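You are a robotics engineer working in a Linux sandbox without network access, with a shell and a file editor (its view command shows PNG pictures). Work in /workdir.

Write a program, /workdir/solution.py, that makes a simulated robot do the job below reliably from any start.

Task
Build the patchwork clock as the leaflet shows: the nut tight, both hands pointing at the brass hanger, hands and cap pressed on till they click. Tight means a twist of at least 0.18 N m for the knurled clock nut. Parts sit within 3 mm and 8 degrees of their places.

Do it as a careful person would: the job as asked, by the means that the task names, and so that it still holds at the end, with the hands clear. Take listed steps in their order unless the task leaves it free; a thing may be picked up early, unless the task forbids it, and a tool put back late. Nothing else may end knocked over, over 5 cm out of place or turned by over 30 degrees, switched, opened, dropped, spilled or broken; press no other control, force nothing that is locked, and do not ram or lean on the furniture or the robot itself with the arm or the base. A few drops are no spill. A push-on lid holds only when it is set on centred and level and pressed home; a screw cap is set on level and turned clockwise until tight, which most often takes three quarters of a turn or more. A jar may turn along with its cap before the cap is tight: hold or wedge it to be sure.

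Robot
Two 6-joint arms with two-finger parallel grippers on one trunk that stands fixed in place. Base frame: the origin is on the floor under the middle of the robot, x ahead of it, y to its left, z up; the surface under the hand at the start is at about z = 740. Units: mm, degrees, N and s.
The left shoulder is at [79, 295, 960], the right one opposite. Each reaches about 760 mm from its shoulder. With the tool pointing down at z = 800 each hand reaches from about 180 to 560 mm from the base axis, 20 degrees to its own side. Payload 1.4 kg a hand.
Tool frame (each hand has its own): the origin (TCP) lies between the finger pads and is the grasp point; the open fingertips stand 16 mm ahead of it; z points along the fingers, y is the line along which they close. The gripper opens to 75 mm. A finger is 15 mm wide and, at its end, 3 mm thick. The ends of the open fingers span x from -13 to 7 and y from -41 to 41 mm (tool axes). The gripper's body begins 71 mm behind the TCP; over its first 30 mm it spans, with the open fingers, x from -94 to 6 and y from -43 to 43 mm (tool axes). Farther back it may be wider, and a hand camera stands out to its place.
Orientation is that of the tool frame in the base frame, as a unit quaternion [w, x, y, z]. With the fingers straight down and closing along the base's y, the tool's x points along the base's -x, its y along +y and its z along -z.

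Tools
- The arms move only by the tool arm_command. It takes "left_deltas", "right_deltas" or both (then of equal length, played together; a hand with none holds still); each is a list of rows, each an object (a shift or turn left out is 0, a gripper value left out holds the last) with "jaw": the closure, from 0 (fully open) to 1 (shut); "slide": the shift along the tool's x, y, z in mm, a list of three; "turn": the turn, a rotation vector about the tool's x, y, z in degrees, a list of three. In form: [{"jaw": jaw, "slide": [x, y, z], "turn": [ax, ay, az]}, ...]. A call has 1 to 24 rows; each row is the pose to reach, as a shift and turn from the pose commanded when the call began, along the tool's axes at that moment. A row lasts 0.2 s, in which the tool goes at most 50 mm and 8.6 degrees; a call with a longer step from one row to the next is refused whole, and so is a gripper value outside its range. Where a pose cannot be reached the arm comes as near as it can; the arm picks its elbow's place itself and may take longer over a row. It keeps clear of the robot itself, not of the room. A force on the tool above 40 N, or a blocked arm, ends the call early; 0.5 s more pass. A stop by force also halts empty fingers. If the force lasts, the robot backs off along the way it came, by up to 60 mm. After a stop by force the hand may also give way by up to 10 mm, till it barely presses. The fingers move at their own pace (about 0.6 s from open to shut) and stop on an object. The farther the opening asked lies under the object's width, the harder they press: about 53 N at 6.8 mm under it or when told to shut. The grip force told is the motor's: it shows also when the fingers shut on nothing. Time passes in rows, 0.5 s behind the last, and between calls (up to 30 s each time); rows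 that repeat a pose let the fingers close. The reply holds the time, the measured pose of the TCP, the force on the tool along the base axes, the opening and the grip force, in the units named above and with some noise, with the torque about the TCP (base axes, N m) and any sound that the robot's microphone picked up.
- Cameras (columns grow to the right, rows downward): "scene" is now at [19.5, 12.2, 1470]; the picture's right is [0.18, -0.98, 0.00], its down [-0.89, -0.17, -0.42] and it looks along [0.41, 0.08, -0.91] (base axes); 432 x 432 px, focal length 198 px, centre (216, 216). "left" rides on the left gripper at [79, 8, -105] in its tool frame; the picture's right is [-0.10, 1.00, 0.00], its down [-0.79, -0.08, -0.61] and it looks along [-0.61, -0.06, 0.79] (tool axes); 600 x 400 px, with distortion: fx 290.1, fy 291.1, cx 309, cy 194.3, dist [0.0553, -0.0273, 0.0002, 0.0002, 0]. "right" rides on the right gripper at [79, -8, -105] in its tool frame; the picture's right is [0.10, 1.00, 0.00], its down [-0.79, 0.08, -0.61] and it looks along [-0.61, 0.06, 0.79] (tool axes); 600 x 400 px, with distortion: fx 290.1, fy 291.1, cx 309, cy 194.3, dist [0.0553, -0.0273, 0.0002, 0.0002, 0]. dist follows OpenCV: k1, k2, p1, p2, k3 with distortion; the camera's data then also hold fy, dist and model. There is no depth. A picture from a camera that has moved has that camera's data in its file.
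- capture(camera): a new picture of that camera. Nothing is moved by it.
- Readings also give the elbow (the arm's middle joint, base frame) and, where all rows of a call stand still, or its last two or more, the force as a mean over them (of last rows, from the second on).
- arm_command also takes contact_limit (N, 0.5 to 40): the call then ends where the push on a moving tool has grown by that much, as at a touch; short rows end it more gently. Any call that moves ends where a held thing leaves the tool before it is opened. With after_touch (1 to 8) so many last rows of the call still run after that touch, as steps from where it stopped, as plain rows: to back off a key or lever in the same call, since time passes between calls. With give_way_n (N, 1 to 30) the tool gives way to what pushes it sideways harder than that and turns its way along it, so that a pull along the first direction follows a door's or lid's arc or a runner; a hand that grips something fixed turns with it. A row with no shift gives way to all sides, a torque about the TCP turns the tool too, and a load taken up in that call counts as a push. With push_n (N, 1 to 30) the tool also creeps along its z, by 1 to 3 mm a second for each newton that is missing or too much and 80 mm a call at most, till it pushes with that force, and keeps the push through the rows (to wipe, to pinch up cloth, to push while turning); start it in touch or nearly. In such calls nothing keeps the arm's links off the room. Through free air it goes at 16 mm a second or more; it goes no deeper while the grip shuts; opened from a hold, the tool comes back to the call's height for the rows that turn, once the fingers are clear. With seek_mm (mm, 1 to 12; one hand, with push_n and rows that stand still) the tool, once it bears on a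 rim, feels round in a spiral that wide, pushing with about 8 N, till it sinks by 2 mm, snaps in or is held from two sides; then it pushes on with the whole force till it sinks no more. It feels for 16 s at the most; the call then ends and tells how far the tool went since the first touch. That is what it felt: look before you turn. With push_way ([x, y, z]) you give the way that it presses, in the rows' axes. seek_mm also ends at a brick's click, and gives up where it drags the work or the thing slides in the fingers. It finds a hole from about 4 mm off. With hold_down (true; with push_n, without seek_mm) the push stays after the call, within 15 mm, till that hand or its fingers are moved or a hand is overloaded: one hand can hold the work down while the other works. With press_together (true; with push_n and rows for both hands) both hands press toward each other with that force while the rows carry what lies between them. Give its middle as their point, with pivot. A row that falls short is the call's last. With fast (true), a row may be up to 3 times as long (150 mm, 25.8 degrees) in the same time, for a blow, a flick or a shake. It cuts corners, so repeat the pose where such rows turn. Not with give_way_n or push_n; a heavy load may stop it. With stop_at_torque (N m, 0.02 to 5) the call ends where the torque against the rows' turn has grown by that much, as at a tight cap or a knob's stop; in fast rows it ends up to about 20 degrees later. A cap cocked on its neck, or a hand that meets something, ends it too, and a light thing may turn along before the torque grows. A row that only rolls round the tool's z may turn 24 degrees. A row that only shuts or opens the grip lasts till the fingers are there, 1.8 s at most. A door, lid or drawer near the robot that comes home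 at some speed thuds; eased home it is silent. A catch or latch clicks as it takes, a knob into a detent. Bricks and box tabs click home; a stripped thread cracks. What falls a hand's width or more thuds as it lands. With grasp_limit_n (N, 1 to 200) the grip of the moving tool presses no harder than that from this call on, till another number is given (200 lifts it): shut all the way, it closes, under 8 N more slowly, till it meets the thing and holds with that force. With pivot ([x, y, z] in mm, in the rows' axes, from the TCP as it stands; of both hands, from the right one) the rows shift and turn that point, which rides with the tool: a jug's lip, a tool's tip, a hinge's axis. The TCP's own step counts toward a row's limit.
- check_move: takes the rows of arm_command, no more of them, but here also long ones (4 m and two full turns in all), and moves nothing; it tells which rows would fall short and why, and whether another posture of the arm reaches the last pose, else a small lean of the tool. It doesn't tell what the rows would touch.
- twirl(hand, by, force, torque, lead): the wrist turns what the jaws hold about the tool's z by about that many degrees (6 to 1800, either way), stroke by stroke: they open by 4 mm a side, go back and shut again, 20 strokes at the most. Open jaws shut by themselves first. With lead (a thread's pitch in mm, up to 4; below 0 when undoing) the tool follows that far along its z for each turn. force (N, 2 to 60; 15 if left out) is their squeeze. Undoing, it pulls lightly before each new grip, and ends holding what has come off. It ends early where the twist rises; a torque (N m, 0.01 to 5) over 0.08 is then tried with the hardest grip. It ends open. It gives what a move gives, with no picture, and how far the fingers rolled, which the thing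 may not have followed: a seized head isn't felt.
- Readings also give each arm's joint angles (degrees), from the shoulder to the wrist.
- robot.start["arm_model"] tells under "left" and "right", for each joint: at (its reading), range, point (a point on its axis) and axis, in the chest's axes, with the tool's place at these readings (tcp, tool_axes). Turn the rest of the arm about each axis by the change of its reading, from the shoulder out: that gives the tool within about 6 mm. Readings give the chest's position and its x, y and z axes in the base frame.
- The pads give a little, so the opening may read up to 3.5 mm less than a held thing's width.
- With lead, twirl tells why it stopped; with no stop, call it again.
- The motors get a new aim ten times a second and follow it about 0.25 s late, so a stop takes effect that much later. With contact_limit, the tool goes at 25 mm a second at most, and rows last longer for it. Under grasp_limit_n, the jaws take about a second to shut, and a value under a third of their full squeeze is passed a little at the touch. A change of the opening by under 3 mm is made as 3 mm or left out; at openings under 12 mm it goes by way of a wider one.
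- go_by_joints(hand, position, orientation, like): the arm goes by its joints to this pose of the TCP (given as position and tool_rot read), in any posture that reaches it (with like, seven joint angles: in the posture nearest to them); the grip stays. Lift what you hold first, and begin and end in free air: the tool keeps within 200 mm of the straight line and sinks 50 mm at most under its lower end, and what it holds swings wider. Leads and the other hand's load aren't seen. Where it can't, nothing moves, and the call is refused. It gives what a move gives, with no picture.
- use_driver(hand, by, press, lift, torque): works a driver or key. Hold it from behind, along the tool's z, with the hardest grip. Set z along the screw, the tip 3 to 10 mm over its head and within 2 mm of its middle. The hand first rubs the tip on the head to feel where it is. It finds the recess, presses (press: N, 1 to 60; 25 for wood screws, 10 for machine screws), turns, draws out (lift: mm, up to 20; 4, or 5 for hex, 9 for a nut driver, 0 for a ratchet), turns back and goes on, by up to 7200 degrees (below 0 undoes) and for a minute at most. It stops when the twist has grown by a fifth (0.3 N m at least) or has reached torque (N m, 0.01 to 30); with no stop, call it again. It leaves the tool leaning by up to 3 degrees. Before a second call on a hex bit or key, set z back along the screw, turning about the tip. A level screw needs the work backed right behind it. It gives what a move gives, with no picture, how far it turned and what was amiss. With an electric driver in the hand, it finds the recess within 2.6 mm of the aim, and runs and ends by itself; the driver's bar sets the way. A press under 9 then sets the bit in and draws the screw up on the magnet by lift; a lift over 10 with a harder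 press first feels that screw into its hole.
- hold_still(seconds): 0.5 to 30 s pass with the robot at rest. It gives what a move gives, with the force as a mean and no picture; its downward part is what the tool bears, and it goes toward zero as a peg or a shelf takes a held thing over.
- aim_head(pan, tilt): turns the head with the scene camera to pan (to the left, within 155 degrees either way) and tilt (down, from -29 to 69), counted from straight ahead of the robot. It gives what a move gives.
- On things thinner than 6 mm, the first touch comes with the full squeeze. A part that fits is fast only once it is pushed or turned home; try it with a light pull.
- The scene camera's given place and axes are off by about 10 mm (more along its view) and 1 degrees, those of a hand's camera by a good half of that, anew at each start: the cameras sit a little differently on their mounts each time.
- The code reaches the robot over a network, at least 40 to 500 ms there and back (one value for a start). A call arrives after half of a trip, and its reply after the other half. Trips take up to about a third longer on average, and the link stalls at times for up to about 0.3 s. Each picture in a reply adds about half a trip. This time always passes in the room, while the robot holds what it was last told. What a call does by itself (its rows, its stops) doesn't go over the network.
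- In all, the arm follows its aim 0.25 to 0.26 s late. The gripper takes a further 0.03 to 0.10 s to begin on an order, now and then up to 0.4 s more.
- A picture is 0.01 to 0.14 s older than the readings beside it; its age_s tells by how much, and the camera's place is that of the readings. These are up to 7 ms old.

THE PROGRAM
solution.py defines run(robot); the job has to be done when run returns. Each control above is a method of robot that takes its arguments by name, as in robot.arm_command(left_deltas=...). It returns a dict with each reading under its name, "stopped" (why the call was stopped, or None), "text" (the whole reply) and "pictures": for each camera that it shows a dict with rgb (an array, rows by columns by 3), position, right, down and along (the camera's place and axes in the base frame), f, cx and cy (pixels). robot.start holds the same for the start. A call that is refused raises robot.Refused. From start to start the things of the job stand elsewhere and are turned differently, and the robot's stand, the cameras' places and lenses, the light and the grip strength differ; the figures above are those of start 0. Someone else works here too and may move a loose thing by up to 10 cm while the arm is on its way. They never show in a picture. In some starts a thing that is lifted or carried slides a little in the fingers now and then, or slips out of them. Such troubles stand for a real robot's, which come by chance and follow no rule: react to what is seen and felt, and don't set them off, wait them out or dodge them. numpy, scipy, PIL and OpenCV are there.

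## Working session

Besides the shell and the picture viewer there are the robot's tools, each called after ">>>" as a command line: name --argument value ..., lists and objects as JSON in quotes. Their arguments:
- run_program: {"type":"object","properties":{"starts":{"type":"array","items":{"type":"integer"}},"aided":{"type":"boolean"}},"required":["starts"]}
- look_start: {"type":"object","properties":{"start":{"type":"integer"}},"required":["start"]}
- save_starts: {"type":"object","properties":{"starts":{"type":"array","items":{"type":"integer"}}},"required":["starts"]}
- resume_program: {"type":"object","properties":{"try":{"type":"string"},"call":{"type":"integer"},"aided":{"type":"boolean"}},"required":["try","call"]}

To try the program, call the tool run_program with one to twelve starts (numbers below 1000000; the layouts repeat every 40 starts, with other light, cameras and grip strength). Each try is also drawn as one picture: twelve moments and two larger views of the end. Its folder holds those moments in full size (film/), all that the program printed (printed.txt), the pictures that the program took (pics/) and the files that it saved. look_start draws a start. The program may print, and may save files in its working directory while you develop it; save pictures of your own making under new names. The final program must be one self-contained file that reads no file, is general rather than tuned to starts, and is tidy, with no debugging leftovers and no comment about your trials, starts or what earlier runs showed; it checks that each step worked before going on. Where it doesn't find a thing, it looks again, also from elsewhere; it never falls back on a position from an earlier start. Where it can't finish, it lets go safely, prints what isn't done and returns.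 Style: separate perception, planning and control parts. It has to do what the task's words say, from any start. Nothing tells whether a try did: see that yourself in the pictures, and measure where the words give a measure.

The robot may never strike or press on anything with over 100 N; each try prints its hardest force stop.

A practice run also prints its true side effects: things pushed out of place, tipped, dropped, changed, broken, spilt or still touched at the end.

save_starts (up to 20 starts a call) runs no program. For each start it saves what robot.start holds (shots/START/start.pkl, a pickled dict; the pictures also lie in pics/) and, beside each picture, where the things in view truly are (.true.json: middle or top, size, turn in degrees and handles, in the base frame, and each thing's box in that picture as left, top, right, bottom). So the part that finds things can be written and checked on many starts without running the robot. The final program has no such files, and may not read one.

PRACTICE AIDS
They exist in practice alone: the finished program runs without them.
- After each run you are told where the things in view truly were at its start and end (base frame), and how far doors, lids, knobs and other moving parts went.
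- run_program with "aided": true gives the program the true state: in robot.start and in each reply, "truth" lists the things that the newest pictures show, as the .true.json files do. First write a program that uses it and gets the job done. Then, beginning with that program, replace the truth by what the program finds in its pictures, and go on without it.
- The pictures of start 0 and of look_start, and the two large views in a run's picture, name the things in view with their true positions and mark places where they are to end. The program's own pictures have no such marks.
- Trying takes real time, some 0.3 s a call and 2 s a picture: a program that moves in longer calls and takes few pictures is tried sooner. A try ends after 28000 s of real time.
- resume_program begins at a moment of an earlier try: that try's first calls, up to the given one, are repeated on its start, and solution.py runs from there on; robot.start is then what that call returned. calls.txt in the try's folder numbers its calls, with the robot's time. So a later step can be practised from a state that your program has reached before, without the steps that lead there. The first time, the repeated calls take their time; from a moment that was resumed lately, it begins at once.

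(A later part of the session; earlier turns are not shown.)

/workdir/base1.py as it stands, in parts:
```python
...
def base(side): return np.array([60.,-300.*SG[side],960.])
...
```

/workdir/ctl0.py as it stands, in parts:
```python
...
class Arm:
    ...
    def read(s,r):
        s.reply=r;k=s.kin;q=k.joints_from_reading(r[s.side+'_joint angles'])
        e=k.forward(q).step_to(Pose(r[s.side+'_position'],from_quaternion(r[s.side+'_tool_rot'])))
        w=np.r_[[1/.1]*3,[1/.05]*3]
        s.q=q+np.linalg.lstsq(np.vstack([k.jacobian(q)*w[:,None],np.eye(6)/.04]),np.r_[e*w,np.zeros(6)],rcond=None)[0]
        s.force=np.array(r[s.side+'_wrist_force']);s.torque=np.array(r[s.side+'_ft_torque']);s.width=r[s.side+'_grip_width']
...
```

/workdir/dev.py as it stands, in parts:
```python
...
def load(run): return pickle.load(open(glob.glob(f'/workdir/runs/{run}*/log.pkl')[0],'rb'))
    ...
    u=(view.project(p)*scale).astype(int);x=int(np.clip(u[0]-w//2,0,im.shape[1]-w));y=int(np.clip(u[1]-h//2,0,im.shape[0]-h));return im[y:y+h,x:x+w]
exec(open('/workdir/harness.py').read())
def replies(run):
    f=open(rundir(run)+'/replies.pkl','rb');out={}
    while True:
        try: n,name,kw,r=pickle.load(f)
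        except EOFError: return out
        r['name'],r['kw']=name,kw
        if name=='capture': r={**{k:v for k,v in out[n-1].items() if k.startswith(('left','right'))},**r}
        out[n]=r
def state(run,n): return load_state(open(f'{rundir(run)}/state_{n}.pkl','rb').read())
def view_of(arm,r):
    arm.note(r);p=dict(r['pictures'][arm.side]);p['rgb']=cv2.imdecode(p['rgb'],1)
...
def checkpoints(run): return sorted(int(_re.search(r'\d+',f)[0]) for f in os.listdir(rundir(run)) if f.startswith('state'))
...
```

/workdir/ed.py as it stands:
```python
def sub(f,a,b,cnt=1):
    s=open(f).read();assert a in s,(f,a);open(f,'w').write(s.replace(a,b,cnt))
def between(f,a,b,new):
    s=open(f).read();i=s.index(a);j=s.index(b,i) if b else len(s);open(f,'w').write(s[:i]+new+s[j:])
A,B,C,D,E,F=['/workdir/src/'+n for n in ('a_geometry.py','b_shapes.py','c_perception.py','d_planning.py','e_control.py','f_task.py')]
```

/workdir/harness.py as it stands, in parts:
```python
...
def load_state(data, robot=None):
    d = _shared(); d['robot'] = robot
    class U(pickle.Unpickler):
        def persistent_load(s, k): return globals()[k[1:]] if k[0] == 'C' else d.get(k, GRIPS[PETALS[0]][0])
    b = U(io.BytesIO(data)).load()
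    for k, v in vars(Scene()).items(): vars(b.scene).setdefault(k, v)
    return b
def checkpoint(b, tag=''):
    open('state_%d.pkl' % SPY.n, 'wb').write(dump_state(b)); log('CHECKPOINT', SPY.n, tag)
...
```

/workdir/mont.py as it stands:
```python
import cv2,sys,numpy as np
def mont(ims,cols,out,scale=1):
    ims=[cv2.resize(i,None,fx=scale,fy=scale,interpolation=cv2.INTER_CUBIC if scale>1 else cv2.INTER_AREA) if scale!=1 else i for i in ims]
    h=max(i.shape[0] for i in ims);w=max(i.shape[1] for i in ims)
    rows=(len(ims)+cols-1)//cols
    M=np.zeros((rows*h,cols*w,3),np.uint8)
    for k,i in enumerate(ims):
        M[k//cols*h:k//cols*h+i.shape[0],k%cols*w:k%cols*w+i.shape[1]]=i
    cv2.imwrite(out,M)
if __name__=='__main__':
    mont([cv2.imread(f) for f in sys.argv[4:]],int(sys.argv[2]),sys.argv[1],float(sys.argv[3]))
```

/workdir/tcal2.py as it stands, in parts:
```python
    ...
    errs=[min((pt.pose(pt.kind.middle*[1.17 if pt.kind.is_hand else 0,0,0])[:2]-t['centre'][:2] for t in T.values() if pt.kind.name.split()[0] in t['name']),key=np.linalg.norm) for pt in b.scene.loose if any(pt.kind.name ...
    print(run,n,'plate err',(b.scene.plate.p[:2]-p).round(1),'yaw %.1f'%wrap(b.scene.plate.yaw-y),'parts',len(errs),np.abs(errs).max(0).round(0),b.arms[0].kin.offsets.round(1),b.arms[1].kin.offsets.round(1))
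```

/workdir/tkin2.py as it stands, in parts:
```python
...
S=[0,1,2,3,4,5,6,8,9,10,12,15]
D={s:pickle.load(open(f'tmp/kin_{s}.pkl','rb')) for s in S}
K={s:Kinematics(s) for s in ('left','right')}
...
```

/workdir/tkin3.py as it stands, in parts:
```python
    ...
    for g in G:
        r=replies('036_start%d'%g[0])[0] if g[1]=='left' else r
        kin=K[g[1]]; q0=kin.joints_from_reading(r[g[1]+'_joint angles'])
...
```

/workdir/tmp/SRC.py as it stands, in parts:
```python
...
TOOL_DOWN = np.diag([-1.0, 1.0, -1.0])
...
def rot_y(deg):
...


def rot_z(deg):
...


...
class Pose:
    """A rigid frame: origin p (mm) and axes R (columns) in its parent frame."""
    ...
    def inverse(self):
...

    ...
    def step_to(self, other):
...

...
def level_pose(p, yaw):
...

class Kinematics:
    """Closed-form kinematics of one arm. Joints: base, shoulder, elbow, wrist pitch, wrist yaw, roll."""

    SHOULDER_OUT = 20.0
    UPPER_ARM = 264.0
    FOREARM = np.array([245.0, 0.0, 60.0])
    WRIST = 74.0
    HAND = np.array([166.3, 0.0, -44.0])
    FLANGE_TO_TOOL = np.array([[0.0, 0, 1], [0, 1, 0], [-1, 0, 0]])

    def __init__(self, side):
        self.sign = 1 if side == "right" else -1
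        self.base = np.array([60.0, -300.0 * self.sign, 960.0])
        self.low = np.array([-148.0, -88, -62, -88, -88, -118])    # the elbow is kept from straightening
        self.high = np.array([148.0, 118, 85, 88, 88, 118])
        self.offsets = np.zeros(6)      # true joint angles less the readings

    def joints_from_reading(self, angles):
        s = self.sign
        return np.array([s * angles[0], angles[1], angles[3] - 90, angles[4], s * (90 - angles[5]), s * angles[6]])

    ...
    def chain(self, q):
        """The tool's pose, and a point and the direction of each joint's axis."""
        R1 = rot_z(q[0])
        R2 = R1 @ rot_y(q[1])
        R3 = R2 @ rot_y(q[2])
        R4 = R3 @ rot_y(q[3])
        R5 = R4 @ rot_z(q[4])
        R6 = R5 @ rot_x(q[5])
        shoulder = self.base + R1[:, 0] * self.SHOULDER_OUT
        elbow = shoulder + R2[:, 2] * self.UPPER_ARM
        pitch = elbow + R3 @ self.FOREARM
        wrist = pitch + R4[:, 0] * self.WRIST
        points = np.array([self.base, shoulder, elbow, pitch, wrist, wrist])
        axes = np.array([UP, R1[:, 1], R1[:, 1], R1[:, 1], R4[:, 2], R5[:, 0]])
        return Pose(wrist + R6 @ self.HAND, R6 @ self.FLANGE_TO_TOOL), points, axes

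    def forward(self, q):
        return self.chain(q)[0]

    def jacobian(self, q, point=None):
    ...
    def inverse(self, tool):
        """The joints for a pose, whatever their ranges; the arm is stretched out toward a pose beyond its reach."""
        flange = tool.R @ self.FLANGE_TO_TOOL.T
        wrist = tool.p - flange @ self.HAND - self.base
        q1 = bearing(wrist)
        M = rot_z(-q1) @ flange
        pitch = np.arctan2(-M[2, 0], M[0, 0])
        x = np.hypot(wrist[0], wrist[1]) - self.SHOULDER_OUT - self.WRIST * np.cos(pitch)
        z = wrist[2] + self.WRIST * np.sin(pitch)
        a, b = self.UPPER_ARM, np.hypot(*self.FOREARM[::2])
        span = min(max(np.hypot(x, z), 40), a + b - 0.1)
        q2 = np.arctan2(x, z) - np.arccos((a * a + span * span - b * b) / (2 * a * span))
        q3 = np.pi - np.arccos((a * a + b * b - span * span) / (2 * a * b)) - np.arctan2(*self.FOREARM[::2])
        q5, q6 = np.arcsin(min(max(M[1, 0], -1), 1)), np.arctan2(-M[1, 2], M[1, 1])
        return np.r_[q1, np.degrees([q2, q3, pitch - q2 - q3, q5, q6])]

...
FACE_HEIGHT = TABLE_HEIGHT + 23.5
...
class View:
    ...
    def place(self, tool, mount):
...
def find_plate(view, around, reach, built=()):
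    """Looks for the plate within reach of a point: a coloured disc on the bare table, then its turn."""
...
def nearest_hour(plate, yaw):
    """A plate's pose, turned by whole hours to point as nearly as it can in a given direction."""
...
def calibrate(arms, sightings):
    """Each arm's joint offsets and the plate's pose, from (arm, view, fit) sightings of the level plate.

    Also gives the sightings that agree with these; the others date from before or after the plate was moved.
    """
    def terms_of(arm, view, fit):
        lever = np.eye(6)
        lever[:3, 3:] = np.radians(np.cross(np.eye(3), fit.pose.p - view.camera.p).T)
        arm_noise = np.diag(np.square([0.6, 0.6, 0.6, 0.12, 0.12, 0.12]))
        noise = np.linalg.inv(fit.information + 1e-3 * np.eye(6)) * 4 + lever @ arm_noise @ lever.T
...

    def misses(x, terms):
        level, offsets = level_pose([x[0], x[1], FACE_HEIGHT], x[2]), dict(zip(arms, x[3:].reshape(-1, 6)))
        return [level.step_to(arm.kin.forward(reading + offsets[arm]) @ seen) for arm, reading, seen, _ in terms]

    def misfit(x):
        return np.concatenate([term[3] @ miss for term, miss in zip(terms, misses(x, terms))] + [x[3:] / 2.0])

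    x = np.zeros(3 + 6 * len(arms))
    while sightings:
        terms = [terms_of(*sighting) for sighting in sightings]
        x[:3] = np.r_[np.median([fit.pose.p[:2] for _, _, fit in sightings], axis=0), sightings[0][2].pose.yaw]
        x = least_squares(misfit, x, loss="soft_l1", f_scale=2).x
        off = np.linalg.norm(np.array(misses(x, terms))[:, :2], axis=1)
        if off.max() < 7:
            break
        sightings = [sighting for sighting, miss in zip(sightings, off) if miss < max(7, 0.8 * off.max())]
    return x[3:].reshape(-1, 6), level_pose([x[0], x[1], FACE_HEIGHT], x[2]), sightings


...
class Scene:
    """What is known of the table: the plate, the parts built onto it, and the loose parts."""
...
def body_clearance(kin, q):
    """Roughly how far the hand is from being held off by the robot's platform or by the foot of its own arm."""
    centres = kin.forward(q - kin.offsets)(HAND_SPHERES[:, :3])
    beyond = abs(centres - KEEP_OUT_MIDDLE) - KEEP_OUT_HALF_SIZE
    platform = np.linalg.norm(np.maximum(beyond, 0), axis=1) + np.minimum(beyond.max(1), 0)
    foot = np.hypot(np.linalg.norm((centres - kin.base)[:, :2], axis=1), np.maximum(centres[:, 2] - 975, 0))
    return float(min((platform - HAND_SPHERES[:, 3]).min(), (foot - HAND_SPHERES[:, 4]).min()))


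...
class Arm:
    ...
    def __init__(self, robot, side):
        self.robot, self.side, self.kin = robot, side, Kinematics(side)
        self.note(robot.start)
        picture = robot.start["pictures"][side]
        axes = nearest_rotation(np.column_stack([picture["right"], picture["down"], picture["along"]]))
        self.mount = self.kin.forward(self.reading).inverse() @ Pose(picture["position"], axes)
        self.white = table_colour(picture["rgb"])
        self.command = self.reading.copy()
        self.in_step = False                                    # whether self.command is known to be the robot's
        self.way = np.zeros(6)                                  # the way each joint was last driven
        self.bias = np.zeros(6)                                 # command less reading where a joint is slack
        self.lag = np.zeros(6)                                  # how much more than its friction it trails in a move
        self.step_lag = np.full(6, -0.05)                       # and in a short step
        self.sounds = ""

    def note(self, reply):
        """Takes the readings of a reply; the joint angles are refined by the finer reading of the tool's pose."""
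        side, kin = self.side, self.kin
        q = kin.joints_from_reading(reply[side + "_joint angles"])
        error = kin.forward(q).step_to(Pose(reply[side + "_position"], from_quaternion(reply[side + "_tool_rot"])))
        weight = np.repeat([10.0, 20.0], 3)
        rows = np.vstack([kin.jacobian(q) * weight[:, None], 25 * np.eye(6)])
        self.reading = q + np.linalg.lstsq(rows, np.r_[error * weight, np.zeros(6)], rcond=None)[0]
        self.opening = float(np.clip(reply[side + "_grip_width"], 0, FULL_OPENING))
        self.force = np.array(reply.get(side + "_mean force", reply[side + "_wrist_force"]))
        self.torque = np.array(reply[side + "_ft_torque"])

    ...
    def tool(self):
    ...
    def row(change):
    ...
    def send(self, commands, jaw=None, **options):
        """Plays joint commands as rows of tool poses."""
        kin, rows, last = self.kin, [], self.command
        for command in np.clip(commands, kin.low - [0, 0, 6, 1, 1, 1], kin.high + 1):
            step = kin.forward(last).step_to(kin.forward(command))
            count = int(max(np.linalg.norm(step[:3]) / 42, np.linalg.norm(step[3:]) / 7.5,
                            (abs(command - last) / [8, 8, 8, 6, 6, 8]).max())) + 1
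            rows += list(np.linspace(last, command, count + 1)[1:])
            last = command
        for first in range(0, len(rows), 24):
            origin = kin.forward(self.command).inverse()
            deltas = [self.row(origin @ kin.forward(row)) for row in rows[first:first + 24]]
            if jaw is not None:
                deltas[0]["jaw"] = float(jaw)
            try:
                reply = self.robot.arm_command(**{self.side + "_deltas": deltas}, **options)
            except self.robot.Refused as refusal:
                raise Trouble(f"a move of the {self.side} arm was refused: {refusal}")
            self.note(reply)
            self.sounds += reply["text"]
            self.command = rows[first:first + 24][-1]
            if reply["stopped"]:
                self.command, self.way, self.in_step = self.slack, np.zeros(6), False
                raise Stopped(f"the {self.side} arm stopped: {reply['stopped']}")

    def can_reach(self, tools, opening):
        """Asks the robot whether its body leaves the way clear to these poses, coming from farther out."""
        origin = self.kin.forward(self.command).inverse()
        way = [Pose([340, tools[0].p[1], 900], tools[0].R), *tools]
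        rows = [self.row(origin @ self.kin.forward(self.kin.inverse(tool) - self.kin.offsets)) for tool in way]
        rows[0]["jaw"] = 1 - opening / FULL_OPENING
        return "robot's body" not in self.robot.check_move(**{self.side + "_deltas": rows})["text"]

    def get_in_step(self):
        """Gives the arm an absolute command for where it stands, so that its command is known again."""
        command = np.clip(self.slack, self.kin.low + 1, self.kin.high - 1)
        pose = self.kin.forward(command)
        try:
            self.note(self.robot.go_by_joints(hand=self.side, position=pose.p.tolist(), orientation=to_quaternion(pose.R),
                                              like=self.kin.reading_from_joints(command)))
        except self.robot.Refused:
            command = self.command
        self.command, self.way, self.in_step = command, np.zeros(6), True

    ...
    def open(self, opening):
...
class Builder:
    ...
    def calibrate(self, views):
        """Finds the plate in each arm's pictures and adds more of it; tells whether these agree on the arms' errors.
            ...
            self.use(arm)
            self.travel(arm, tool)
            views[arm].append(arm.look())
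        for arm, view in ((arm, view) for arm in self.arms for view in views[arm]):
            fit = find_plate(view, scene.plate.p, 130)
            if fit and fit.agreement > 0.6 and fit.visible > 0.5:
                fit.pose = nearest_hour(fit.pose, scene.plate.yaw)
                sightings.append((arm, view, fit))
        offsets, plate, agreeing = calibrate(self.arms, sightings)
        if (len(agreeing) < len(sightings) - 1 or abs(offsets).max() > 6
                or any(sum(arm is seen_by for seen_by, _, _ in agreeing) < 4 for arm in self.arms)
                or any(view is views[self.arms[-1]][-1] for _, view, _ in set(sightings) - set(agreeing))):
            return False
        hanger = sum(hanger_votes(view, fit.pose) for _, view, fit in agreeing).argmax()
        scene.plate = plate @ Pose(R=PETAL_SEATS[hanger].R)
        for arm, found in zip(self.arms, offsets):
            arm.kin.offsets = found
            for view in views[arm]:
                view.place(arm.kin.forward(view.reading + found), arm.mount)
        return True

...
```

```bash
cd /workdir; cp -r src src_036; grep -n "offsets" src/*.py | cut -c1-190; cat > e1.py <<'EOF'
from ed import *
sub(A,'''    """Closed-form kinematics of one arm. Joints: base, shoulder, elbow, wrist pitch, wrist yaw, roll."""
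''','''    """Closed-form kinematics of one arm. Joints: base, shoulder, elbow, wrist pitch, wrist yaw, roll.

    offsets: the true joint angles less the readings. The readings of the tool's place are right at one pose.
    """
''')
between(A,'''    def __init__(self, side):
        self.sign''','''    def joints_from_reading''','''    FOOT_TILT = -1.1
    USUAL_OFFSETS = np.array([0, 1.1, 0, 0, 0, 0])
    OFFSET_SPREADS = np.array([0.5, 0.35, 0.45, 2.5, 1.5, 2.8])

    def __init__(self, side, offsets=USUAL_OFFSETS):
        self.sign = 1 if side == "right" else -1
        self.base = np.array([60.0, -300.0 * self.sign, 960.0])
        self.low = np.array([-148.0, -88, -62, -88, -88, -118])    # the elbow is kept from straightening
        self.high = np.array([148.0, 118, 85, 88, 88, 118])
        self.offsets, self.foot = offsets, Pose()
        trusted, tilt = Pose([400, self.base[1], 860], TOOL_DOWN), rot_y(self.FOOT_TILT)
        self.foot = Pose(trusted.p - tilt @ self.forward(self.inverse(trusted) + offsets).p, tilt)

''')
sub(A,'''    FLANGE_TO_TOOL = np.array([[0.0, 0, 1], [0, 1, 0], [-1, 0, 0]])

''','''    FLANGE_TO_TOOL = np.array([[0.0, 0, 1], [0, 1, 0], [-1, 0, 0]])
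''')
sub(A,'''        return Pose(wrist + R6 @ self.HAND, R6 @ self.FLANGE_TO_TOOL), points, axes

    def forward(self, q):
        return self.chain(q)[0]
''','''        return self.foot @ Pose(wrist + R6 @ self.HAND, R6 @ self.FLANGE_TO_TOOL), self.foot(points), axes @ self.foot.R.T

    def forward(self, q):
        return self.chain(q)[0]

    def as_read(self, reading):
        """The tool's pose as the robot reckons it from readings or commands of the joints."""
        return self.foot.inverse() @ self.forward(reading)
''')
sub(A,'''        flange = tool.R @ self.FLANGE_TO_TOOL.T
''','''        tool = self.foot.inverse() @ tool
        flange = tool.R @ self.FLANGE_TO_TOOL.T
''')
sub(D,'kin.forward(q - kin.offsets)(HAND','kin.as_read(q - kin.offsets)(HAND')
sub(E,'self.kin.forward(self.reading).inverse() @ Pose(picture','self.kin.as_read(self.reading).inverse() @ Pose(picture')
sub(E,'error = kin.forward(q).step_to(Pose(reply','error = kin.as_read(q).step_to(Pose(reply')
sub(E,'origin = kin.forward(self.command).inverse()\n            deltas = [self.row(origin @ kin.forward(row))','origin = kin.as_read(self.command).inverse()\n            deltas = [self.row(origin @ kin.as_read(row))')
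sub(E,'origin = self.kin.forward(self.command).inverse()','origin = self.kin.as_read(self.command).inverse()')
sub(E,'origin @ self.kin.forward(self.kin.inverse(tool) - self.kin.offsets)','origin @ self.kin.as_read(self.kin.inverse(tool) - self.kin.offsets)')
sub(E,'pose = self.kin.forward(command)','pose = self.kin.as_read(command)')
sub(C,'''        level, offsets = level_pose([x[0], x[1], FACE_HEIGHT], x[2]), dict(zip(arms, x[3:].reshape(-1, 6)))
        return [level.step_to(arm.kin.forward(reading + offsets[arm]) @ seen) for arm, reading, seen, _ in terms]

    def misfit(x):
        return np.concatenate([term[3] @ miss for term, miss in zip(terms, misses(x, terms))] + [x[3:] / 2.0])
''','''        level, kin = level_pose([x[0], x[1], FACE_HEIGHT], x[2]), dict(zip(arms, models(x)))
        return [level.step_to(kin[arm].forward(reading + kin[arm].offsets) @ seen) for arm, reading, seen, _ in terms]

    def misfit(x):
        return np.concatenate([term[3] @ miss for term, miss in zip(terms, misses(x, terms))] + [x[3:]])
''')
sub(C,'''    def misses(x, terms):
''','''    def models(x):
        return [Kinematics(arm.side, Kinematics.USUAL_OFFSETS + Kinematics.OFFSET_SPREADS * deviations)
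                for arm, deviations in zip(arms, x[3:].reshape(-1, 6))]

    def misses(x, terms):
''')
sub(C,'return x[3:].reshape(-1, 6), level_pose(','return models(x), level_pose(')
sub(C,'''"""Each arm's joint offsets and the plate's pose''','''"""Each arm's kinematics and the plate's pose''')
sub(F,'''        offsets, plate, agreeing = calibrate(self.arms, sightings)
        if (len(agreeing) < len(sightings) - 1 or abs(offsets).max() > 6
''','''        models, plate, agreeing = calibrate(self.arms, sightings)
        if (len(agreeing) < len(sightings) - 1 or any((abs(kin.offsets) > 7 * kin.OFFSET_SPREADS).any() for kin in models)
''')
sub(F,'''        for arm, found in zip(self.arms, offsets):
            arm.kin.offsets = found
            for view in views[arm]:
                view.place(arm.kin.forward(view.reading + found), arm.mount)
''','''        for arm, kin in zip(self.arms, models):
            arm.kin = kin
            for view in views[arm]:
                view.place(kin.forward(view.reading + kin.offsets), arm.mount)
''')
EOF
PYTHONPATH=. python e1.py
python - <<'EOF'
import re
s=open('/workdir/harness.py').read()
s=s.replace("    for k, v in vars(Scene()).items(): vars(b.scene).setdefault(k, v)\n","    for k, v in vars(Scene()).items(): vars(b.scene).setdefault(k, v)\n    for a in b.arms: vars(a.kin).setdefault('foot', Pose())\n")
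open('/workdir/harness.py','w').write(s)
EOF
cat > tkin5.py <<'EOF'
from dev import *
for s in sys.argv[1:]:
    run='036_start'+s; R=replies(run); c0=checkpoints(run)[0]; b=state(run,c0); old={a.side:a.kin for a in b.arms}
    for a in b.arms: a.kin=Kinematics(a.side)
    sightings=[]
    for n in range(1,min(c0,76)+1):
        if R[n]['name']!='capture': continue
        arm=[a for a in b.arms if a.side==R[n]['kw']['camera']][0]; v=view_of(arm,R[n])
        f=find_plate(v,b.scene.plate.p,130)
        if f and f.agreement>.6 and f.visible>.5: f.pose=nearest_hour(f.pose,b.scene.plate.yaw); sightings.append((arm,v,f))
    models,plate,ag=calibrate(b.arms,sightings)
    t=[t for t in R[0]['truth'] if 'plate' in t['name']][0]; y=t['yaw']+90
    print(s,len(sightings),len(ag),'plate err',plate.p[:2]-(np.array(t['centre'][:2])-15*rot_z(y)[:2,0]),'old',b.scene.plate.p[:2]-(np.array(t['centre'][:2])-15*rot_z(y)[:2,0]))
    for a,k in zip(b.arms,models):
        D=[d for d in pickle.load(open(f'tmp/kin_{s}.pkl','rb')) if d[0]==a.side and d[2]=='petal']
        if not D: continue
        en,eo=[np.array([Pose(*d[5]).step_to(kk.forward(d[3]+kk.offsets)@Pose(*d[4]))[:3] for d in D]) for kk in (k,old[a.side])]
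        print('  ',a.side,k.offsets.round(1),'new med',np.median(abs(en),0).round(1),'max',abs(en).max(0).round(1),' old med',np.median(abs(eo),0).round(1),'max',abs(eo).max(0).round(1))
EOF
(python tkin5.py 0 1 2 3 4 5 > tmp/o1 2>&1 &  python tkin5.py 6 8 9 10 12 15 > tmp/o2 2>&1; wait); cat tmp/o1 tmp/o2
```

```text
src/a_geometry.py:126:        self.offsets = np.zeros(6)      # true joint angles less the readings
src/a_geometry.py:179:        return float(min((q - self.offsets - self.low).min(), (self.high + self.offsets - q).min()))
src/a_geometry.py:183:        q, low, high = self.inverse(tool), self.low + self.offsets + 3, self.high + self.offsets - 3
src/c_perception.py:146:    offsets = np.arange(-reach - 2, reach + 2 + step, step)
src/c_perception.py:147:    path = uv[:, None] + normals[:, None] * offsets[None, :, None]
src/c_perception.py:156:    offsets = offsets[8:-8]
src/c_perception.py:157:    best = (worth * slope * (1 - 0.3 * abs(offsets) / reach)).argmax(1)
src/c_perception.py:160:    weight = np.maximum(slope - 0.6 * peak[:, None], 0) * (abs(offsets - offsets[best][:, None]) < 1.3)
src/c_perception.py:161:    shift = (weight * offsets).sum(1) / (weight.sum(1) + 1e-9)
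src/c_perception.py:162:    return shift, (fall[rows, best] > 0.24) & (peak > 0.04) & (best > 0) & (best < len(offsets) - 1)
src/c_perception.py:593:    """Each arm's joint offsets and the plate's pose, from (arm, view, fit) sightings of the level plate.
src/c_perception.py:605:        level, offsets = level_pose([x[0], x[1], FACE_HEIGHT], x[2]), dict(zip(arms, x[3:].reshape(-1, 6)))
src/c_perception.py:606:        return [level.step_to(arm.kin.forward(reading + offsets[arm]) @ seen) for arm, reading, seen, _ in terms]
src/d_planning.py:126:    centres = kin.forward(q - kin.offsets)(HAND_SPHERES[:, :3])
src/e_control.py:57:        return self.reading + self.kin.offsets
src/e_control.py:122:        rows = [self.row(origin @ self.kin.forward(self.kin.inverse(tool) - self.kin.offsets)) for tool in way]
src/e_control.py:142:            goal = q - self.kin.offsets
src/f_task.py:145:        offsets, plate, agreeing = calibrate(self.arms, sightings)
src/f_task.py:146:        if (len(agreeing) < len(sightings) - 1 or abs(offsets).max() > 6
src/f_task.py:152:        for arm, found in zip(self.arms, offsets):
src/f_task.py:153:            arm.kin.offsets = found
0 18 18 plate err [ 0.39 -0.37] old [ 11.66 -13.14]
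   left [ 0.1  0.7 -0.4 -3.1 -0.6 -3.5] new med [0.6 4.  0.6] max [0.9 4.2 1.2]  old med [ 9.1 14.9  2. ] max [ 9.5 17.9  2.8]
   right [-0.2  1.   0.4  0.7  1.7  0.9] new med [1.  1.8 0.7] max [4.2 3.  4.7]  old med [ 3.2 12.4  1.6] max [ 5.2 17.   3.5]
1 19 19 plate err [-0.31 -0.63] old [ 3.39 -3.2 ]
   left [-0.2  0.6 -0.2 -0.9  0.   1.5] new med [2.3 1.8 0.8] max [3.5 3.4 2.3]  old med [6.7 1.4 0.8] max [7.9 5.1 1.4]
   right [ 0.4  0.7 -0.7  1.  -1.3  2.9] new med [3.1 0.8 0.9] max [5.5 3.4 2.1]  old med [2.5 6.3 1.3] max [4.6 8.7 2.7]
2 17 17 plate err [-1.43 -1.13] old [ 1.83 -5.18]
   left [-1.1  0.7 -0.2 -1.2  2.4  1.9] new med [1.1 1.3 0.7] max [5.8 5.7 1.8]  old med [5.6 3.7 1.2] max [ 9.2 10.4  3.8]
   right [ 0.2  0.9 -0.2  1.6  0.5 -3.5] new med [0.6 1.5 1.5] max [1.6 2.3 1.7]  old med [1.7 5.1 2.6] max [2.2 5.9 3. ]
3 21 21 plate err [ 0.87 -0.01] old [-38.05   9.63]
   left [ 0.6  0.9 -0.7 -1.2 -1.3  2.9] new med [1.  2.9 0.6] max [2.3 3.5 3.4]  old med [10.1  5.6  1.8] max [13.  10.9  3.6]
   right [ 0.6  0.8  0.4 -3.  -1.2  3.6] new med [0.8 1.3 0.4] max [5.3 2.4 2.1]  old med [11.5  3.6  2.2] max [16.3  5.   2.9]
4 18 18 plate err [-0.74  0.24] old [6.32 0.22]
   left [-0.5  0.8 -0.3 -1.3  1.5 -1.8] new med [1.4 1.8 1. ] max [4.  5.2 2.4]  old med [6.3 2.7 1.1] max [10.4  6.3  6.3]
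   right [ 0.2  1.1  0.3 -1.2  0.1  1.3] new med [1.  1.3 0.4] max [3.1 2.9 1.2]  old med [5.  2.5 1.4] max [9.3 6.1 3.3]
5 18 18 plate err [-0.52 -0.13] old [ 12.3  -10.43]
   right [-0.3  0.9 -0.1  0.4  1.5  1.1] new med [0.7 0.5 0.7] max [2.8 1.4 1.6]  old med [6.  8.8 0.9] max [ 7.2 10.1  2. ]
6 18 18 plate err [0.8  0.59] old [ 4.91 10.87]
   left [ 0.4  1.  -0.2  1.6 -1.4 -2.2] new med [0.3 1.  1. ] max [1.3 3.3 2.2]  old med [7.1 7.5 2.6] max [9.2 9.6 3.6]
   right [-0.   0.8  0.4 -3.   0.5 -0.6] new med [3.1 2.4 0.9] max [14.3 12.1  8.6]  old med [11.2 10.9  2.3] max [26.1 12.1 11.7]
8 17 10 plate err [-30.14  43.75] old [-39.2  47.6]
   left [-0.1  1.   0.   2.3 -1.1  4.9] new med [1.5 2.8 0.7] max [3.2 4.6 1.7]  old med [8.1 6.1 0.6] max [10.6  9.7  2.9]
   right [ 0.6  0.7  0.1  1.  -1.9  0.7] new med [1.5 1.3 2.3] max [4.2 3.  4.9]  old med [9.6 3.9 1.2] max [10.9  4.7  3.3]
9 16 16 plate err [-0.    0.21] old [  5.81 -13.91]
   left [-0.2  0.7 -0.  -3.  -0.9 -2.7] new med [2.  0.7 1.4] max [2.2 1.7 1.9]  old med [11.2 16.   1.2] max [13.6 16.5  1.5]
   right [ 0.6  0.7 -0.1  2.5 -1.   1.3] new med [0.  2.3 1.3] max [0.1 2.3 1.4]  old med [10.   8.6  0.5] max [10.2  8.7  0.7]
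10 18 18 plate err [ 0.09 -0.91] old [13.6  -0.64]
   left [-0.4  0.8 -0.3 -3.2  1.6  1.4] new med [2.3 0.9 1.1] max [4.4 5.9 1.7]  old med [16.4  1.2  1.5] max [19.4  6.6  2.8]
   right [-0.1  0.7 -0.  -1.9  1.1  2.4] new med [1.2 1.3 0.6] max [2.4 3.4 1.8]  old med [10.8  2.7  1.4] max [13.2  4.1  2.7]
12 19 19 plate err [ 0.67 -0.58] old [-11.87   3.81]
   left [-0.1  1.  -0.2  3.6 -0.5  0.7] new med [2.5 4.2 0.8] max [5.2 6.2 2.5]  old med [9.8 2.7 2.6] max [13.8  8.3  5.8]
   right [ 0.3  0.2 -0.   2.2 -1.  -1.5] new med [3.1 2.3 1.3] max [4.3 2.6 2.3]  old med [7.3 3.  0.4] max [10.5  5.   1.2]
15 19 19 plate err [ 1.36 -0.67] old [-60.69   8.56]
   left [-0.2  0.8 -0.2  3.2  0.7 -4.6] new med [4.5 1.4 1.8] max [4.8 2.4 3. ]  old med [10.9  3.   0.8] max [13.   4.9  3.4]
   right [ 0.4  0.5  0.2  2.2 -1.1  3.7] new med [3.1 3.6 1.1] max [3.2 3.7 1.2]  old med [8.9 2.9 0.5] max [9.  3.1 0.7]
```

```bash
cd /workdir; grep -n "PLAN ('cap\|TROUBLE\|out of reach\|REFUSED" runs/036_start9/log.txt | cut -c1-230 | tail -40; echo; grep -n "PLAN\|TROUBLE\| part " runs/036_start15/log.txt | cut -c1-220 | head -50
```

```text
171:[157 360s] TROUBLE in pick the yellow petal has moved
176:[159 362s] TROUBLE in sight_part the yellow petal has moved
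1046:[625 1194s] TROUBLE in find_rib the pink petal does not go onto its rib
1741:[944 1871s] TROUBLE in grip_on_shaft the fingers missed their hold at the shaft
1779:[973 1942s] TROUBLE in twist the left arm stopped: stopped in row 4 (left hand): the torque grew by the amount asked; the commanded pose is now the measured one
1948:[1073 2145s] TROUBLE in poise something is in the way of the right hand
2067:[1098 2215s] TROUBLE in line the right arm stopped: stopped in row 7 (right hand): the arm was blocked (forearm on something outside); the commanded pose is now the measured one
2143:[1125 2289s] TROUBLE in step the right arm stopped: stopped in row 1 (right hand): the arm was blocked (forearm on something outside); the commanded pose is now the measured one
2358:[1150 2359s] TROUBLE in line the right arm stopped: stopped in row 7 (right hand): the arm was blocked; the commanded pose is now the measured one
2785:[1261 2534s] TROUBLE in measure the minute hand does not show in the fingers
2995:[1323 2674s] PLAN ('cap', 'right', 'lean', 30, 'exact', True, 'cramp 0', 'from', array([ 546.61, -512.1 ,  740.  ]), 'to', array([ 290., -120.,  740.]), 'RELAY', 'q', array([-26.,  54., -10.,  18.,  13., -23.]), array([ 34., 
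3056:[1356 2742s] PLAN ('cap', 'left', 'lean', 5, 'exact', True, 'cramp 0', 'from', array([ 289.73, -120.93,  740.  ]), 'to', array([351.2 ,  39.11, 809.5 ]), 'seat', 'q', array([-61.,  65., -34.,  54.,   0.,  -1.]), array([-42., 
3074:[1367 2769s]   TEXT arm_command None left hand out of reach, approached as far as the arm can: row 2 (row 2: the arm can't take that pose from this posture; short by 8.0 mm and 1.0 degrees) | hardest press of base, trunk or a
3076:[1368 2771s]   TEXT arm_command None left hand out of reach, approached as far as the arm can: row 4 (row 4: joint 4 at its end (1 is at the shoulder); short by 16.0 mm and 3.0 degrees) | hardest press of base, trunk or arm s
3092:[1375 2786s] TROUBLE in poise something is in the way of the left hand
3200:[1393 2830s] PLAN ('cap', 'right', 'lean', -10, 'exact', False, 'cramp 0', 'from', array([ 286.78, -113.55,  744.7 ]), 'to', array([ 330.  , -140.  ,  740.57]), 'RELAY', 'q', array([39., 26., 38., 18.,  1., -1.]), array([31.,
3362:[1420 2886s] PLAN ('cap', 'left', 'lean', 5, 'exact', True, 'cramp 0', 'from', array([ 334.42, -136.73,  740.  ]), 'to', array([349.72,  39.09, 809.5 ]), 'seat', 'q', array([ -55.,   67.,  -39.,   64.,    5., -110.]), array([
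3398:[1439 2932s] TROUBLE in poise something is in the way of the left hand
3602:[1457 2981s] PLAN ('cap', 'left', 'lean', 5, 'exact', True, 'cramp 0', 'from', array([ 330.47, -133.53,  740.  ]), 'to', array([349.65,  37.18, 809.5 ]), 'seat', 'q', array([-61.,  66., -38.,  62.,  -5., 103.]), array([-43., 
3638:[1476 3027s] TROUBLE in poise something is in the way of the left hand
3746:[1494 3073s] PLAN ('cap', 'left', 'lean', 5, 'exact', True, 'cramp 0', 'from', array([ 329.57, -128.24,  740.  ]), 'to', array([349.2 ,  37.37, 809.5 ]), 'seat', 'q', array([-55.,  67., -38.,  61.,   5., -89.]), array([-43., 
3782:[1513 3118s] TROUBLE in poise something is in the way of the left hand
3985:[1530 3163s] PLAN ('cap', 'left', 'lean', 5, 'exact', True, 'cramp 0', 'from', array([ 328.6 , -127.55,  740.  ]), 'to', array([351.25,  39.46, 809.5 ]), 'seat', 'q', array([-61.,  67., -38.,  61.,  -5.,  84.]), array([-42., 
4021:[1549 3210s] TROUBLE in poise something is in the way of the left hand
4161:[1567 3256s] PLAN ('cap', 'left', 'lean', 5, 'exact', True, 'cramp 0', 'from', array([ 326.49, -123.79,  740.  ]), 'to', array([349.86,  38.98, 809.5 ]), 'seat', 'q', array([ -55.,   63.,  -31.,   59.,    5., -104.]), array([
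4221:[1598 3324s] TROUBLE in poise something is in the way of the left hand
4376:[1615 3369s] PLAN ('cap', 'left', 'lean', 5, 'exact', True, 'cramp 0', 'from', array([ 325.26, -122.55,  740.  ]), 'to', array([349.37,  37.34, 809.5 ]), 'seat', 'q', array([-55.,  66., -38.,  59.,   5., -69.]), array([-43., 
4412:[1634 3416s] TROUBLE in poise something is in the way of the left hand

38:[73 168s]  part nut [359.35 199.3  740.  ] 0
39:[73 168s]  part purple petal [358.7   -8.95 740.  ] -12
40:[73 168s]  part green petal [443.11 293.02 740.  ] -33
41:[73 168s]  part purple petal [342.29  95.84 740.  ] 104
42:[73 168s]  part yellow petal [687.01 -24.3  740.  ] -157
43:[73 168s]  part blue petal [ 583.22 -146.64  740.  ] 31
44:[73 168s]  part pink petal [514.4  -72.57 740.  ] -17
45:[73 168s]  part minute hand [ 507.95 -252.67  740.  ] 98
46:[73 168s]  part hour hand [382.21 -79.02 740.  ] -109
47:[73 168s]  part blue petal [554.78 332.59 740.  ] -145
48:[73 168s]  part green petal [ 430.69 -273.35  740.  ] 146
49:[73 168s]  part pink petal [682.61 319.02 740.  ] -114
50:[73 168s]  part red petal [ 527.18 -337.27  740.  ] 134
51:[73 168s]  part cap [ 739.21 -127.75  740.  ] 0
52:[73 168s]  part yellow petal [491.39 431.24 740.  ] 17
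53:[73 168s]  part red petal [501.66 510.78 740.  ] -53
54:[73 168s]  part medallion [336.39 394.62 740.  ] 0
81:[97 255s] PLAN ('red petal', 'right', 'lean', 30, 'exact', True, 'cramp 0', 'from', array([ 527.18, -337.27,  740.  ]), 'to', array([416.71, 123.8 , 763.5 ]), 'seat', 'q', array([-10.,  45.,   4.,  22.,  24., -50.]), 
122:[125 311s] PLAN ('red petal', 'left', 'lean', 35, 'exact', False, 'cramp 0', 'from', array([501.66, 510.78, 740.  ]), 'to', array([370., 320., 740.]), 'RELAY', 'q', array([ 16.,  66., -35.,  63.,  35., -97.]), array(
150:[154 377s] PLAN ('red petal', 'left', 'lean', 20, 'exact', True, 'cramp 0', 'from', array([366.24, 319.82, 740.  ]), 'to', array([523.16, 144.97, 763.5 ]), 'seat', 'q', array([  2.,  21.,  46.,   5.,   9., -27.]), ar
189:[180 423s] PLAN ('blue petal', 'right', 'lean', 40, 'exact', False, 'cramp 0', 'from', array([ 583.22, -146.64,  740.  ]), 'to', array([ 470., -140.,  740.]), 'RELAY', 'q', array([ 24.,  58., -16.,  25., -34.,  52.])
211:[202 471s] PLAN ('yellow petal', 'left', 'lean', 20, 'exact', True, 'cramp 0', 'from', array([491.39, 431.24, 740.  ]), 'to', array([419.88, 148.93, 763.5 ]), 'seat', 'q', array([ 14.,  52., -11.,  50.,  20., -92.]),
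271:[235 532s] PLAN None 1.1s
272:[235 532s] TROUBLE in carry the yellow petal is out of reach
352:[254 585s] PLAN None 1.0s
353:[254 585s] TROUBLE in carry the yellow petal is out of reach
435:[272 638s] PLAN None 1.2s
436:[272 638s] TROUBLE in carry the yellow petal is out of reach
517:[291 695s] PLAN None 1.1s
518:[291 695s] TROUBLE in carry the yellow petal is out of reach
599:[310 752s] PLAN None 0.9s
600:[310 752s] TROUBLE in carry the yellow petal is out of reach
681:[329 808s] PLAN None 1.1s
682:[329 808s] TROUBLE in carry the yellow petal is out of reach
763:[348 865s] PLAN None 1.0s
764:[348 865s] TROUBLE in carry the yellow petal is out of reach
846:[367 923s] PLAN None 1.0s
847:[367 923s] TROUBLE in carry the yellow petal is out of reach
928:[386 980s] PLAN None 1.0s
929:[386 980s] TROUBLE in carry the yellow petal is out of reach
1010:[403 1031s] PLAN None 1.2s
1011:[403 1031s] TROUBLE in carry the yellow petal is out of reach
1092:[422 1088s] PLAN None 1.0s
1093:[422 1088s] TROUBLE in carry the yellow petal is out of reach
1174:[441 1145s] PLAN None 1.3s
1175:[441 1145s] TROUBLE in carry the yellow petal is out of reach
1256:[460 1202s] PLAN None 1.1s
1257:[460 1202s] TROUBLE in carry the yellow petal is out of reach
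1338:[479 1260s] PLAN None 1.0s
1339:[479 1260s] TROUBLE in carry the yellow petal is out of reach
```

```bash
cd /workdir; sed -n 3056,3094p runs/036_start9/log.txt | cut -c1-260; sed -n 3362,3399p runs/036_start9/log.txt | cut -c1-220
```

```text
[1356 2742s] PLAN ('cap', 'left', 'lean', 5, 'exact', True, 'cramp 0', 'from', array([ 289.73, -120.93,  740.  ]), 'to', array([351.2 ,  39.11, 809.5 ]), 'seat', 'q', array([-61.,  65., -34.,  54.,   0.,  -1.]), array([-42.,  37.,  -0.,  48.,  -0.,   5.])) 0.5
[1357 2748s]   TEXT arm_command None hardest press of base, trunk or arm so far: 44 N
[1358 2749s]   TEXT arm_command None hardest press of base, trunk or arm so far: 44 N
[1358 2749s]   travel miss right [-1.46 -1.65 -0.59 -0.12  0.34  0.03]
[1358 2749s] PICK
[1359 2755s]   TEXT arm_command None hardest press of base, trunk or arm so far: 44 N
[1360 2758s]   TEXT arm_command None hardest press of base, trunk or arm so far: 44 N
[1360 2758s]   travel miss left [ 14.08   2.48 -10.15   1.02   0.01   0.76]
[1361 2758s]  sight [ 4.27 -4.68  0.02  0.    0.    0.  ]
[1362 2760s]   TEXT arm_command None hardest press of base, trunk or arm so far: 44 N
[1362 2760s]    line miss [14.47 -0.41 -2.71  0.24 -0.28  0.89] F [ 2.83 -3.02  6.59]
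[1363 2760s]     fit cap ag 0.93 n 53 vis 0.92 [0.58 1.15 0.02] [0.01 0.   0.  ]
[1364 2764s]   TEXT arm_command None hardest press of base, trunk or arm so far: 44 N
[1364 2764s]    line miss [17.4  -0.53 -3.05  0.03 -0.33  1.23] F [ 6.9  -9.48  0.7 ]
[1365 2766s]   TEXT arm_command None hardest press of base, trunk or arm so far: 44 N
[1365 2766s]    step J1+ want -1.73 got 0.27 (bias -0.20 lag -0.04) J4- want 1.70 got 4.54 (bias -0.36 lag 0.04) others 6.62
[1366 2768s]   TEXT arm_command None hardest press of base, trunk or arm so far: 44 N
[1366 2768s]    step J1+ want -2.06 got -0.31 (bias -0.26 lag -0.10) J4- want 2.10 got 6.72 (bias -0.42 lag 0.10) others 10.96
[1367 2769s]   TEXT arm_command None left hand out of reach, approached as far as the arm can: row 2 (row 2: the arm can't take that pose from this posture; short by 8.0 mm and 1.0 degrees) | hardest press of base, trunk or arm so far: 44 N
[1367 2769s]    step J2+ want 0.88 got 6.12 (bias -0.50 lag 0.18) others 10.70
[1368 2771s]   TEXT arm_command None left hand out of reach, approached as far as the arm can: row 4 (row 4: joint 4 at its end (1 is at the shoulder); short by 16.0 mm and 3.0 degrees) | hardest press of base, trunk or arm so far: 44 N
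[1368 2771s]    step J1+ want -2.58 got -2.13 (bias -0.32 lag -0.16) J4- want 3.81 got 4.52 (bias -0.48 lag 0.16) others 1.40
[1369 2773s]   TEXT arm_command None hardest press of base, trunk or arm so far: 44 N
[1369 2773s]    step J1+ want -0.92 got -0.82 (bias -0.34 lag -0.18) others 2.68
[1370 2775s]   TEXT arm_command None hardest press of base, trunk or arm so far: 44 N
[1370 2775s]    step J1+ want -0.79 got -0.68 (bias -0.36 lag -0.20) J4- want -1.79 got -6.39 (bias -0.42 lag 0.10) others 8.29
[1371 2777s]   TEXT arm_command None hardest press of base, trunk or arm so far: 44 N
[1371 2777s]    step J2+ want 0.46 got 2.31 (bias -0.50 lag 0.12) others 5.72
[1372 2779s]   TEXT arm_command None hardest press of base, trunk or arm so far: 44 N
[1372 2779s]    step J2+ want 0.99 got 0.75 (bias -0.45 lag 0.17) others 1.78
[1373 2781s]   TEXT arm_command None hardest press of base, trunk or arm so far: 44 N
[1373 2781s]    step J2+ want 1.12 got -0.18 (bias -0.39 lag 0.23) others 2.59
[1374 2784s]   TEXT arm_command None hardest press of base, trunk or arm so far: 44 N
[1374 2784s]    step J1+ want -0.82 got -1.13 (bias -0.30 lag -0.14) J4- want -0.91 got -0.00 (bias -0.48 lag 0.16) others 1.72
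[1375 2786s]   TEXT arm_command None hardest press of base, trunk or arm so far: 44 N
[1375 2786s]    step J2- want -0.46 got -1.87 (bias -0.33 lag 0.17) others 2.76
[1375 2786s] TROUBLE in poise something is in the way of the left hand
[1375 2786s] FREE_HANDS
[1376 2787s]   TEXT arm_command None hardest press of base, trunk or arm so far: 44 N
[1420 2886s] PLAN ('cap', 'left', 'lean', 5, 'exact', True, 'cramp 0', 'from', array([ 334.42, -136.73,  740.  ]), 'to', array([349.72,  39.09, 809.5 ]), 'seat', 'q', array([ -55.,   67.,  -39.,   64.,    5., -110.]), ar
[1421 2894s]   TEXT arm_command None hardest press of base, trunk or arm so far: 44 N
[1422 2895s]   TEXT arm_command None hardest press of base, trunk or arm so far: 44 N
[1422 2895s]   travel miss right [-1.39  1.67  1.65  0.34  0.3   0.05]
[1422 2895s] PICK
[1423 2901s]   TEXT arm_command None hardest press of base, trunk or arm so far: 44 N
[1424 2904s]   TEXT arm_command None hardest press of base, trunk or arm so far: 44 N
[1424 2904s]   travel miss left [-2.97  2.14 -4.82  1.2   0.6  -0.73]
[1425 2904s]  sight [2.53 0.26 0.02 0.   0.   0.  ]
[1426 2906s]   TEXT arm_command None hardest press of base, trunk or arm so far: 44 N
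[1426 2906s]    line miss [ 0.87  8.81 -7.03  1.54  0.84  0.37] F [ 0.17 -0.75  2.44]
[1427 2906s]     fit cap ag 0.89 n 51 vis 0.92 [2.16 1.67 0.03] [-0.   -0.02 -0.  ]
[1428 2909s]   TEXT arm_command None hardest press of base, trunk or arm so far: 44 N
[1428 2909s]    line miss [-3.7   4.75 -0.57  1.21  0.73 -0.63] F [-1.61  2.84  2.37]
[1429 2911s]   TEXT arm_command None hardest press of base, trunk or arm so far: 44 N
[1429 2911s]    step J2+ want 0.29 got 0.62 (bias -0.50 lag 0.18) others 0.96
[1430 2913s]   TEXT arm_command None hardest press of base, trunk or arm so far: 44 N
[1430 2913s]    step J1+ want -0.21 got -0.10 (bias -0.02 lag -0.00) J4- want -2.41 got -0.81 (bias -0.50 lag 0.04) others 0.23
[1431 2915s]   TEXT arm_command None hardest press of base, trunk or arm so far: 44 N
[1431 2915s]    step J1+ want -0.16 got 0.01 (bias -0.05 lag -0.04) J4+ want -1.42 got 0.34 (bias -0.50 lag -0.02) others 1.05
[1432 2918s]   TEXT arm_command None hardest press of base, trunk or arm so far: 44 N
[1432 2918s]    step J2+ want 0.40 got 1.03 (bias -0.50 lag 0.12) others 1.59
[1433 2920s]   TEXT arm_command None hardest press of base, trunk or arm so far: 44 N
[1433 2920s]    step J1+ want -0.21 got -0.06 (bias -0.08 lag -0.07) J4- want -1.55 got 0.39 (bias -0.50 lag 0.04) others 1.71
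[1434 2921s]   TEXT arm_command None hardest press of base, trunk or arm so far: 44 N
[1434 2921s]    step J2+ want 0.72 got 1.77 (bias -0.50 lag 0.06) others 2.78
[1435 2924s]   TEXT arm_command None hardest press of base, trunk or arm so far: 44 N
[1435 2924s]    step J2+ want 0.34 got 1.30 (bias -0.50 lag 0.00) others 2.21
[1436 2926s]   TEXT arm_command None hardest press of base, trunk or arm so far: 44 N
[1436 2926s]    step J1+ want -0.29 got -0.03 (bias -0.13 lag -0.12) J4- want -0.76 got 0.81 (bias -0.50 lag 0.10) others 2.20
[1437 2928s]   TEXT arm_command None hardest press of base, trunk or arm so far: 44 N
[1437 2928s]    step J2+ want 0.73 got 2.84 (bias -0.50 lag -0.06) others 4.29
[1438 2930s]   TEXT arm_command None hardest press of base, trunk or arm so far: 44 N
[1438 2930s]    step J1+ want -0.21 got -0.27 (bias -0.12 lag -0.11) J4- want 0.67 got 3.01 (bias -0.50 lag 0.16) others 3.20
[1439 2932s]   TEXT arm_command None hardest press of base, trunk or arm so far: 44 N
[1439 2932s]    step J2+ want 0.43 got 3.08 (bias -0.50 lag -0.12) others 4.58
[1439 2932s] TROUBLE in poise something is in the way of the left hand
[1439 2932s] FREE_HANDS
```

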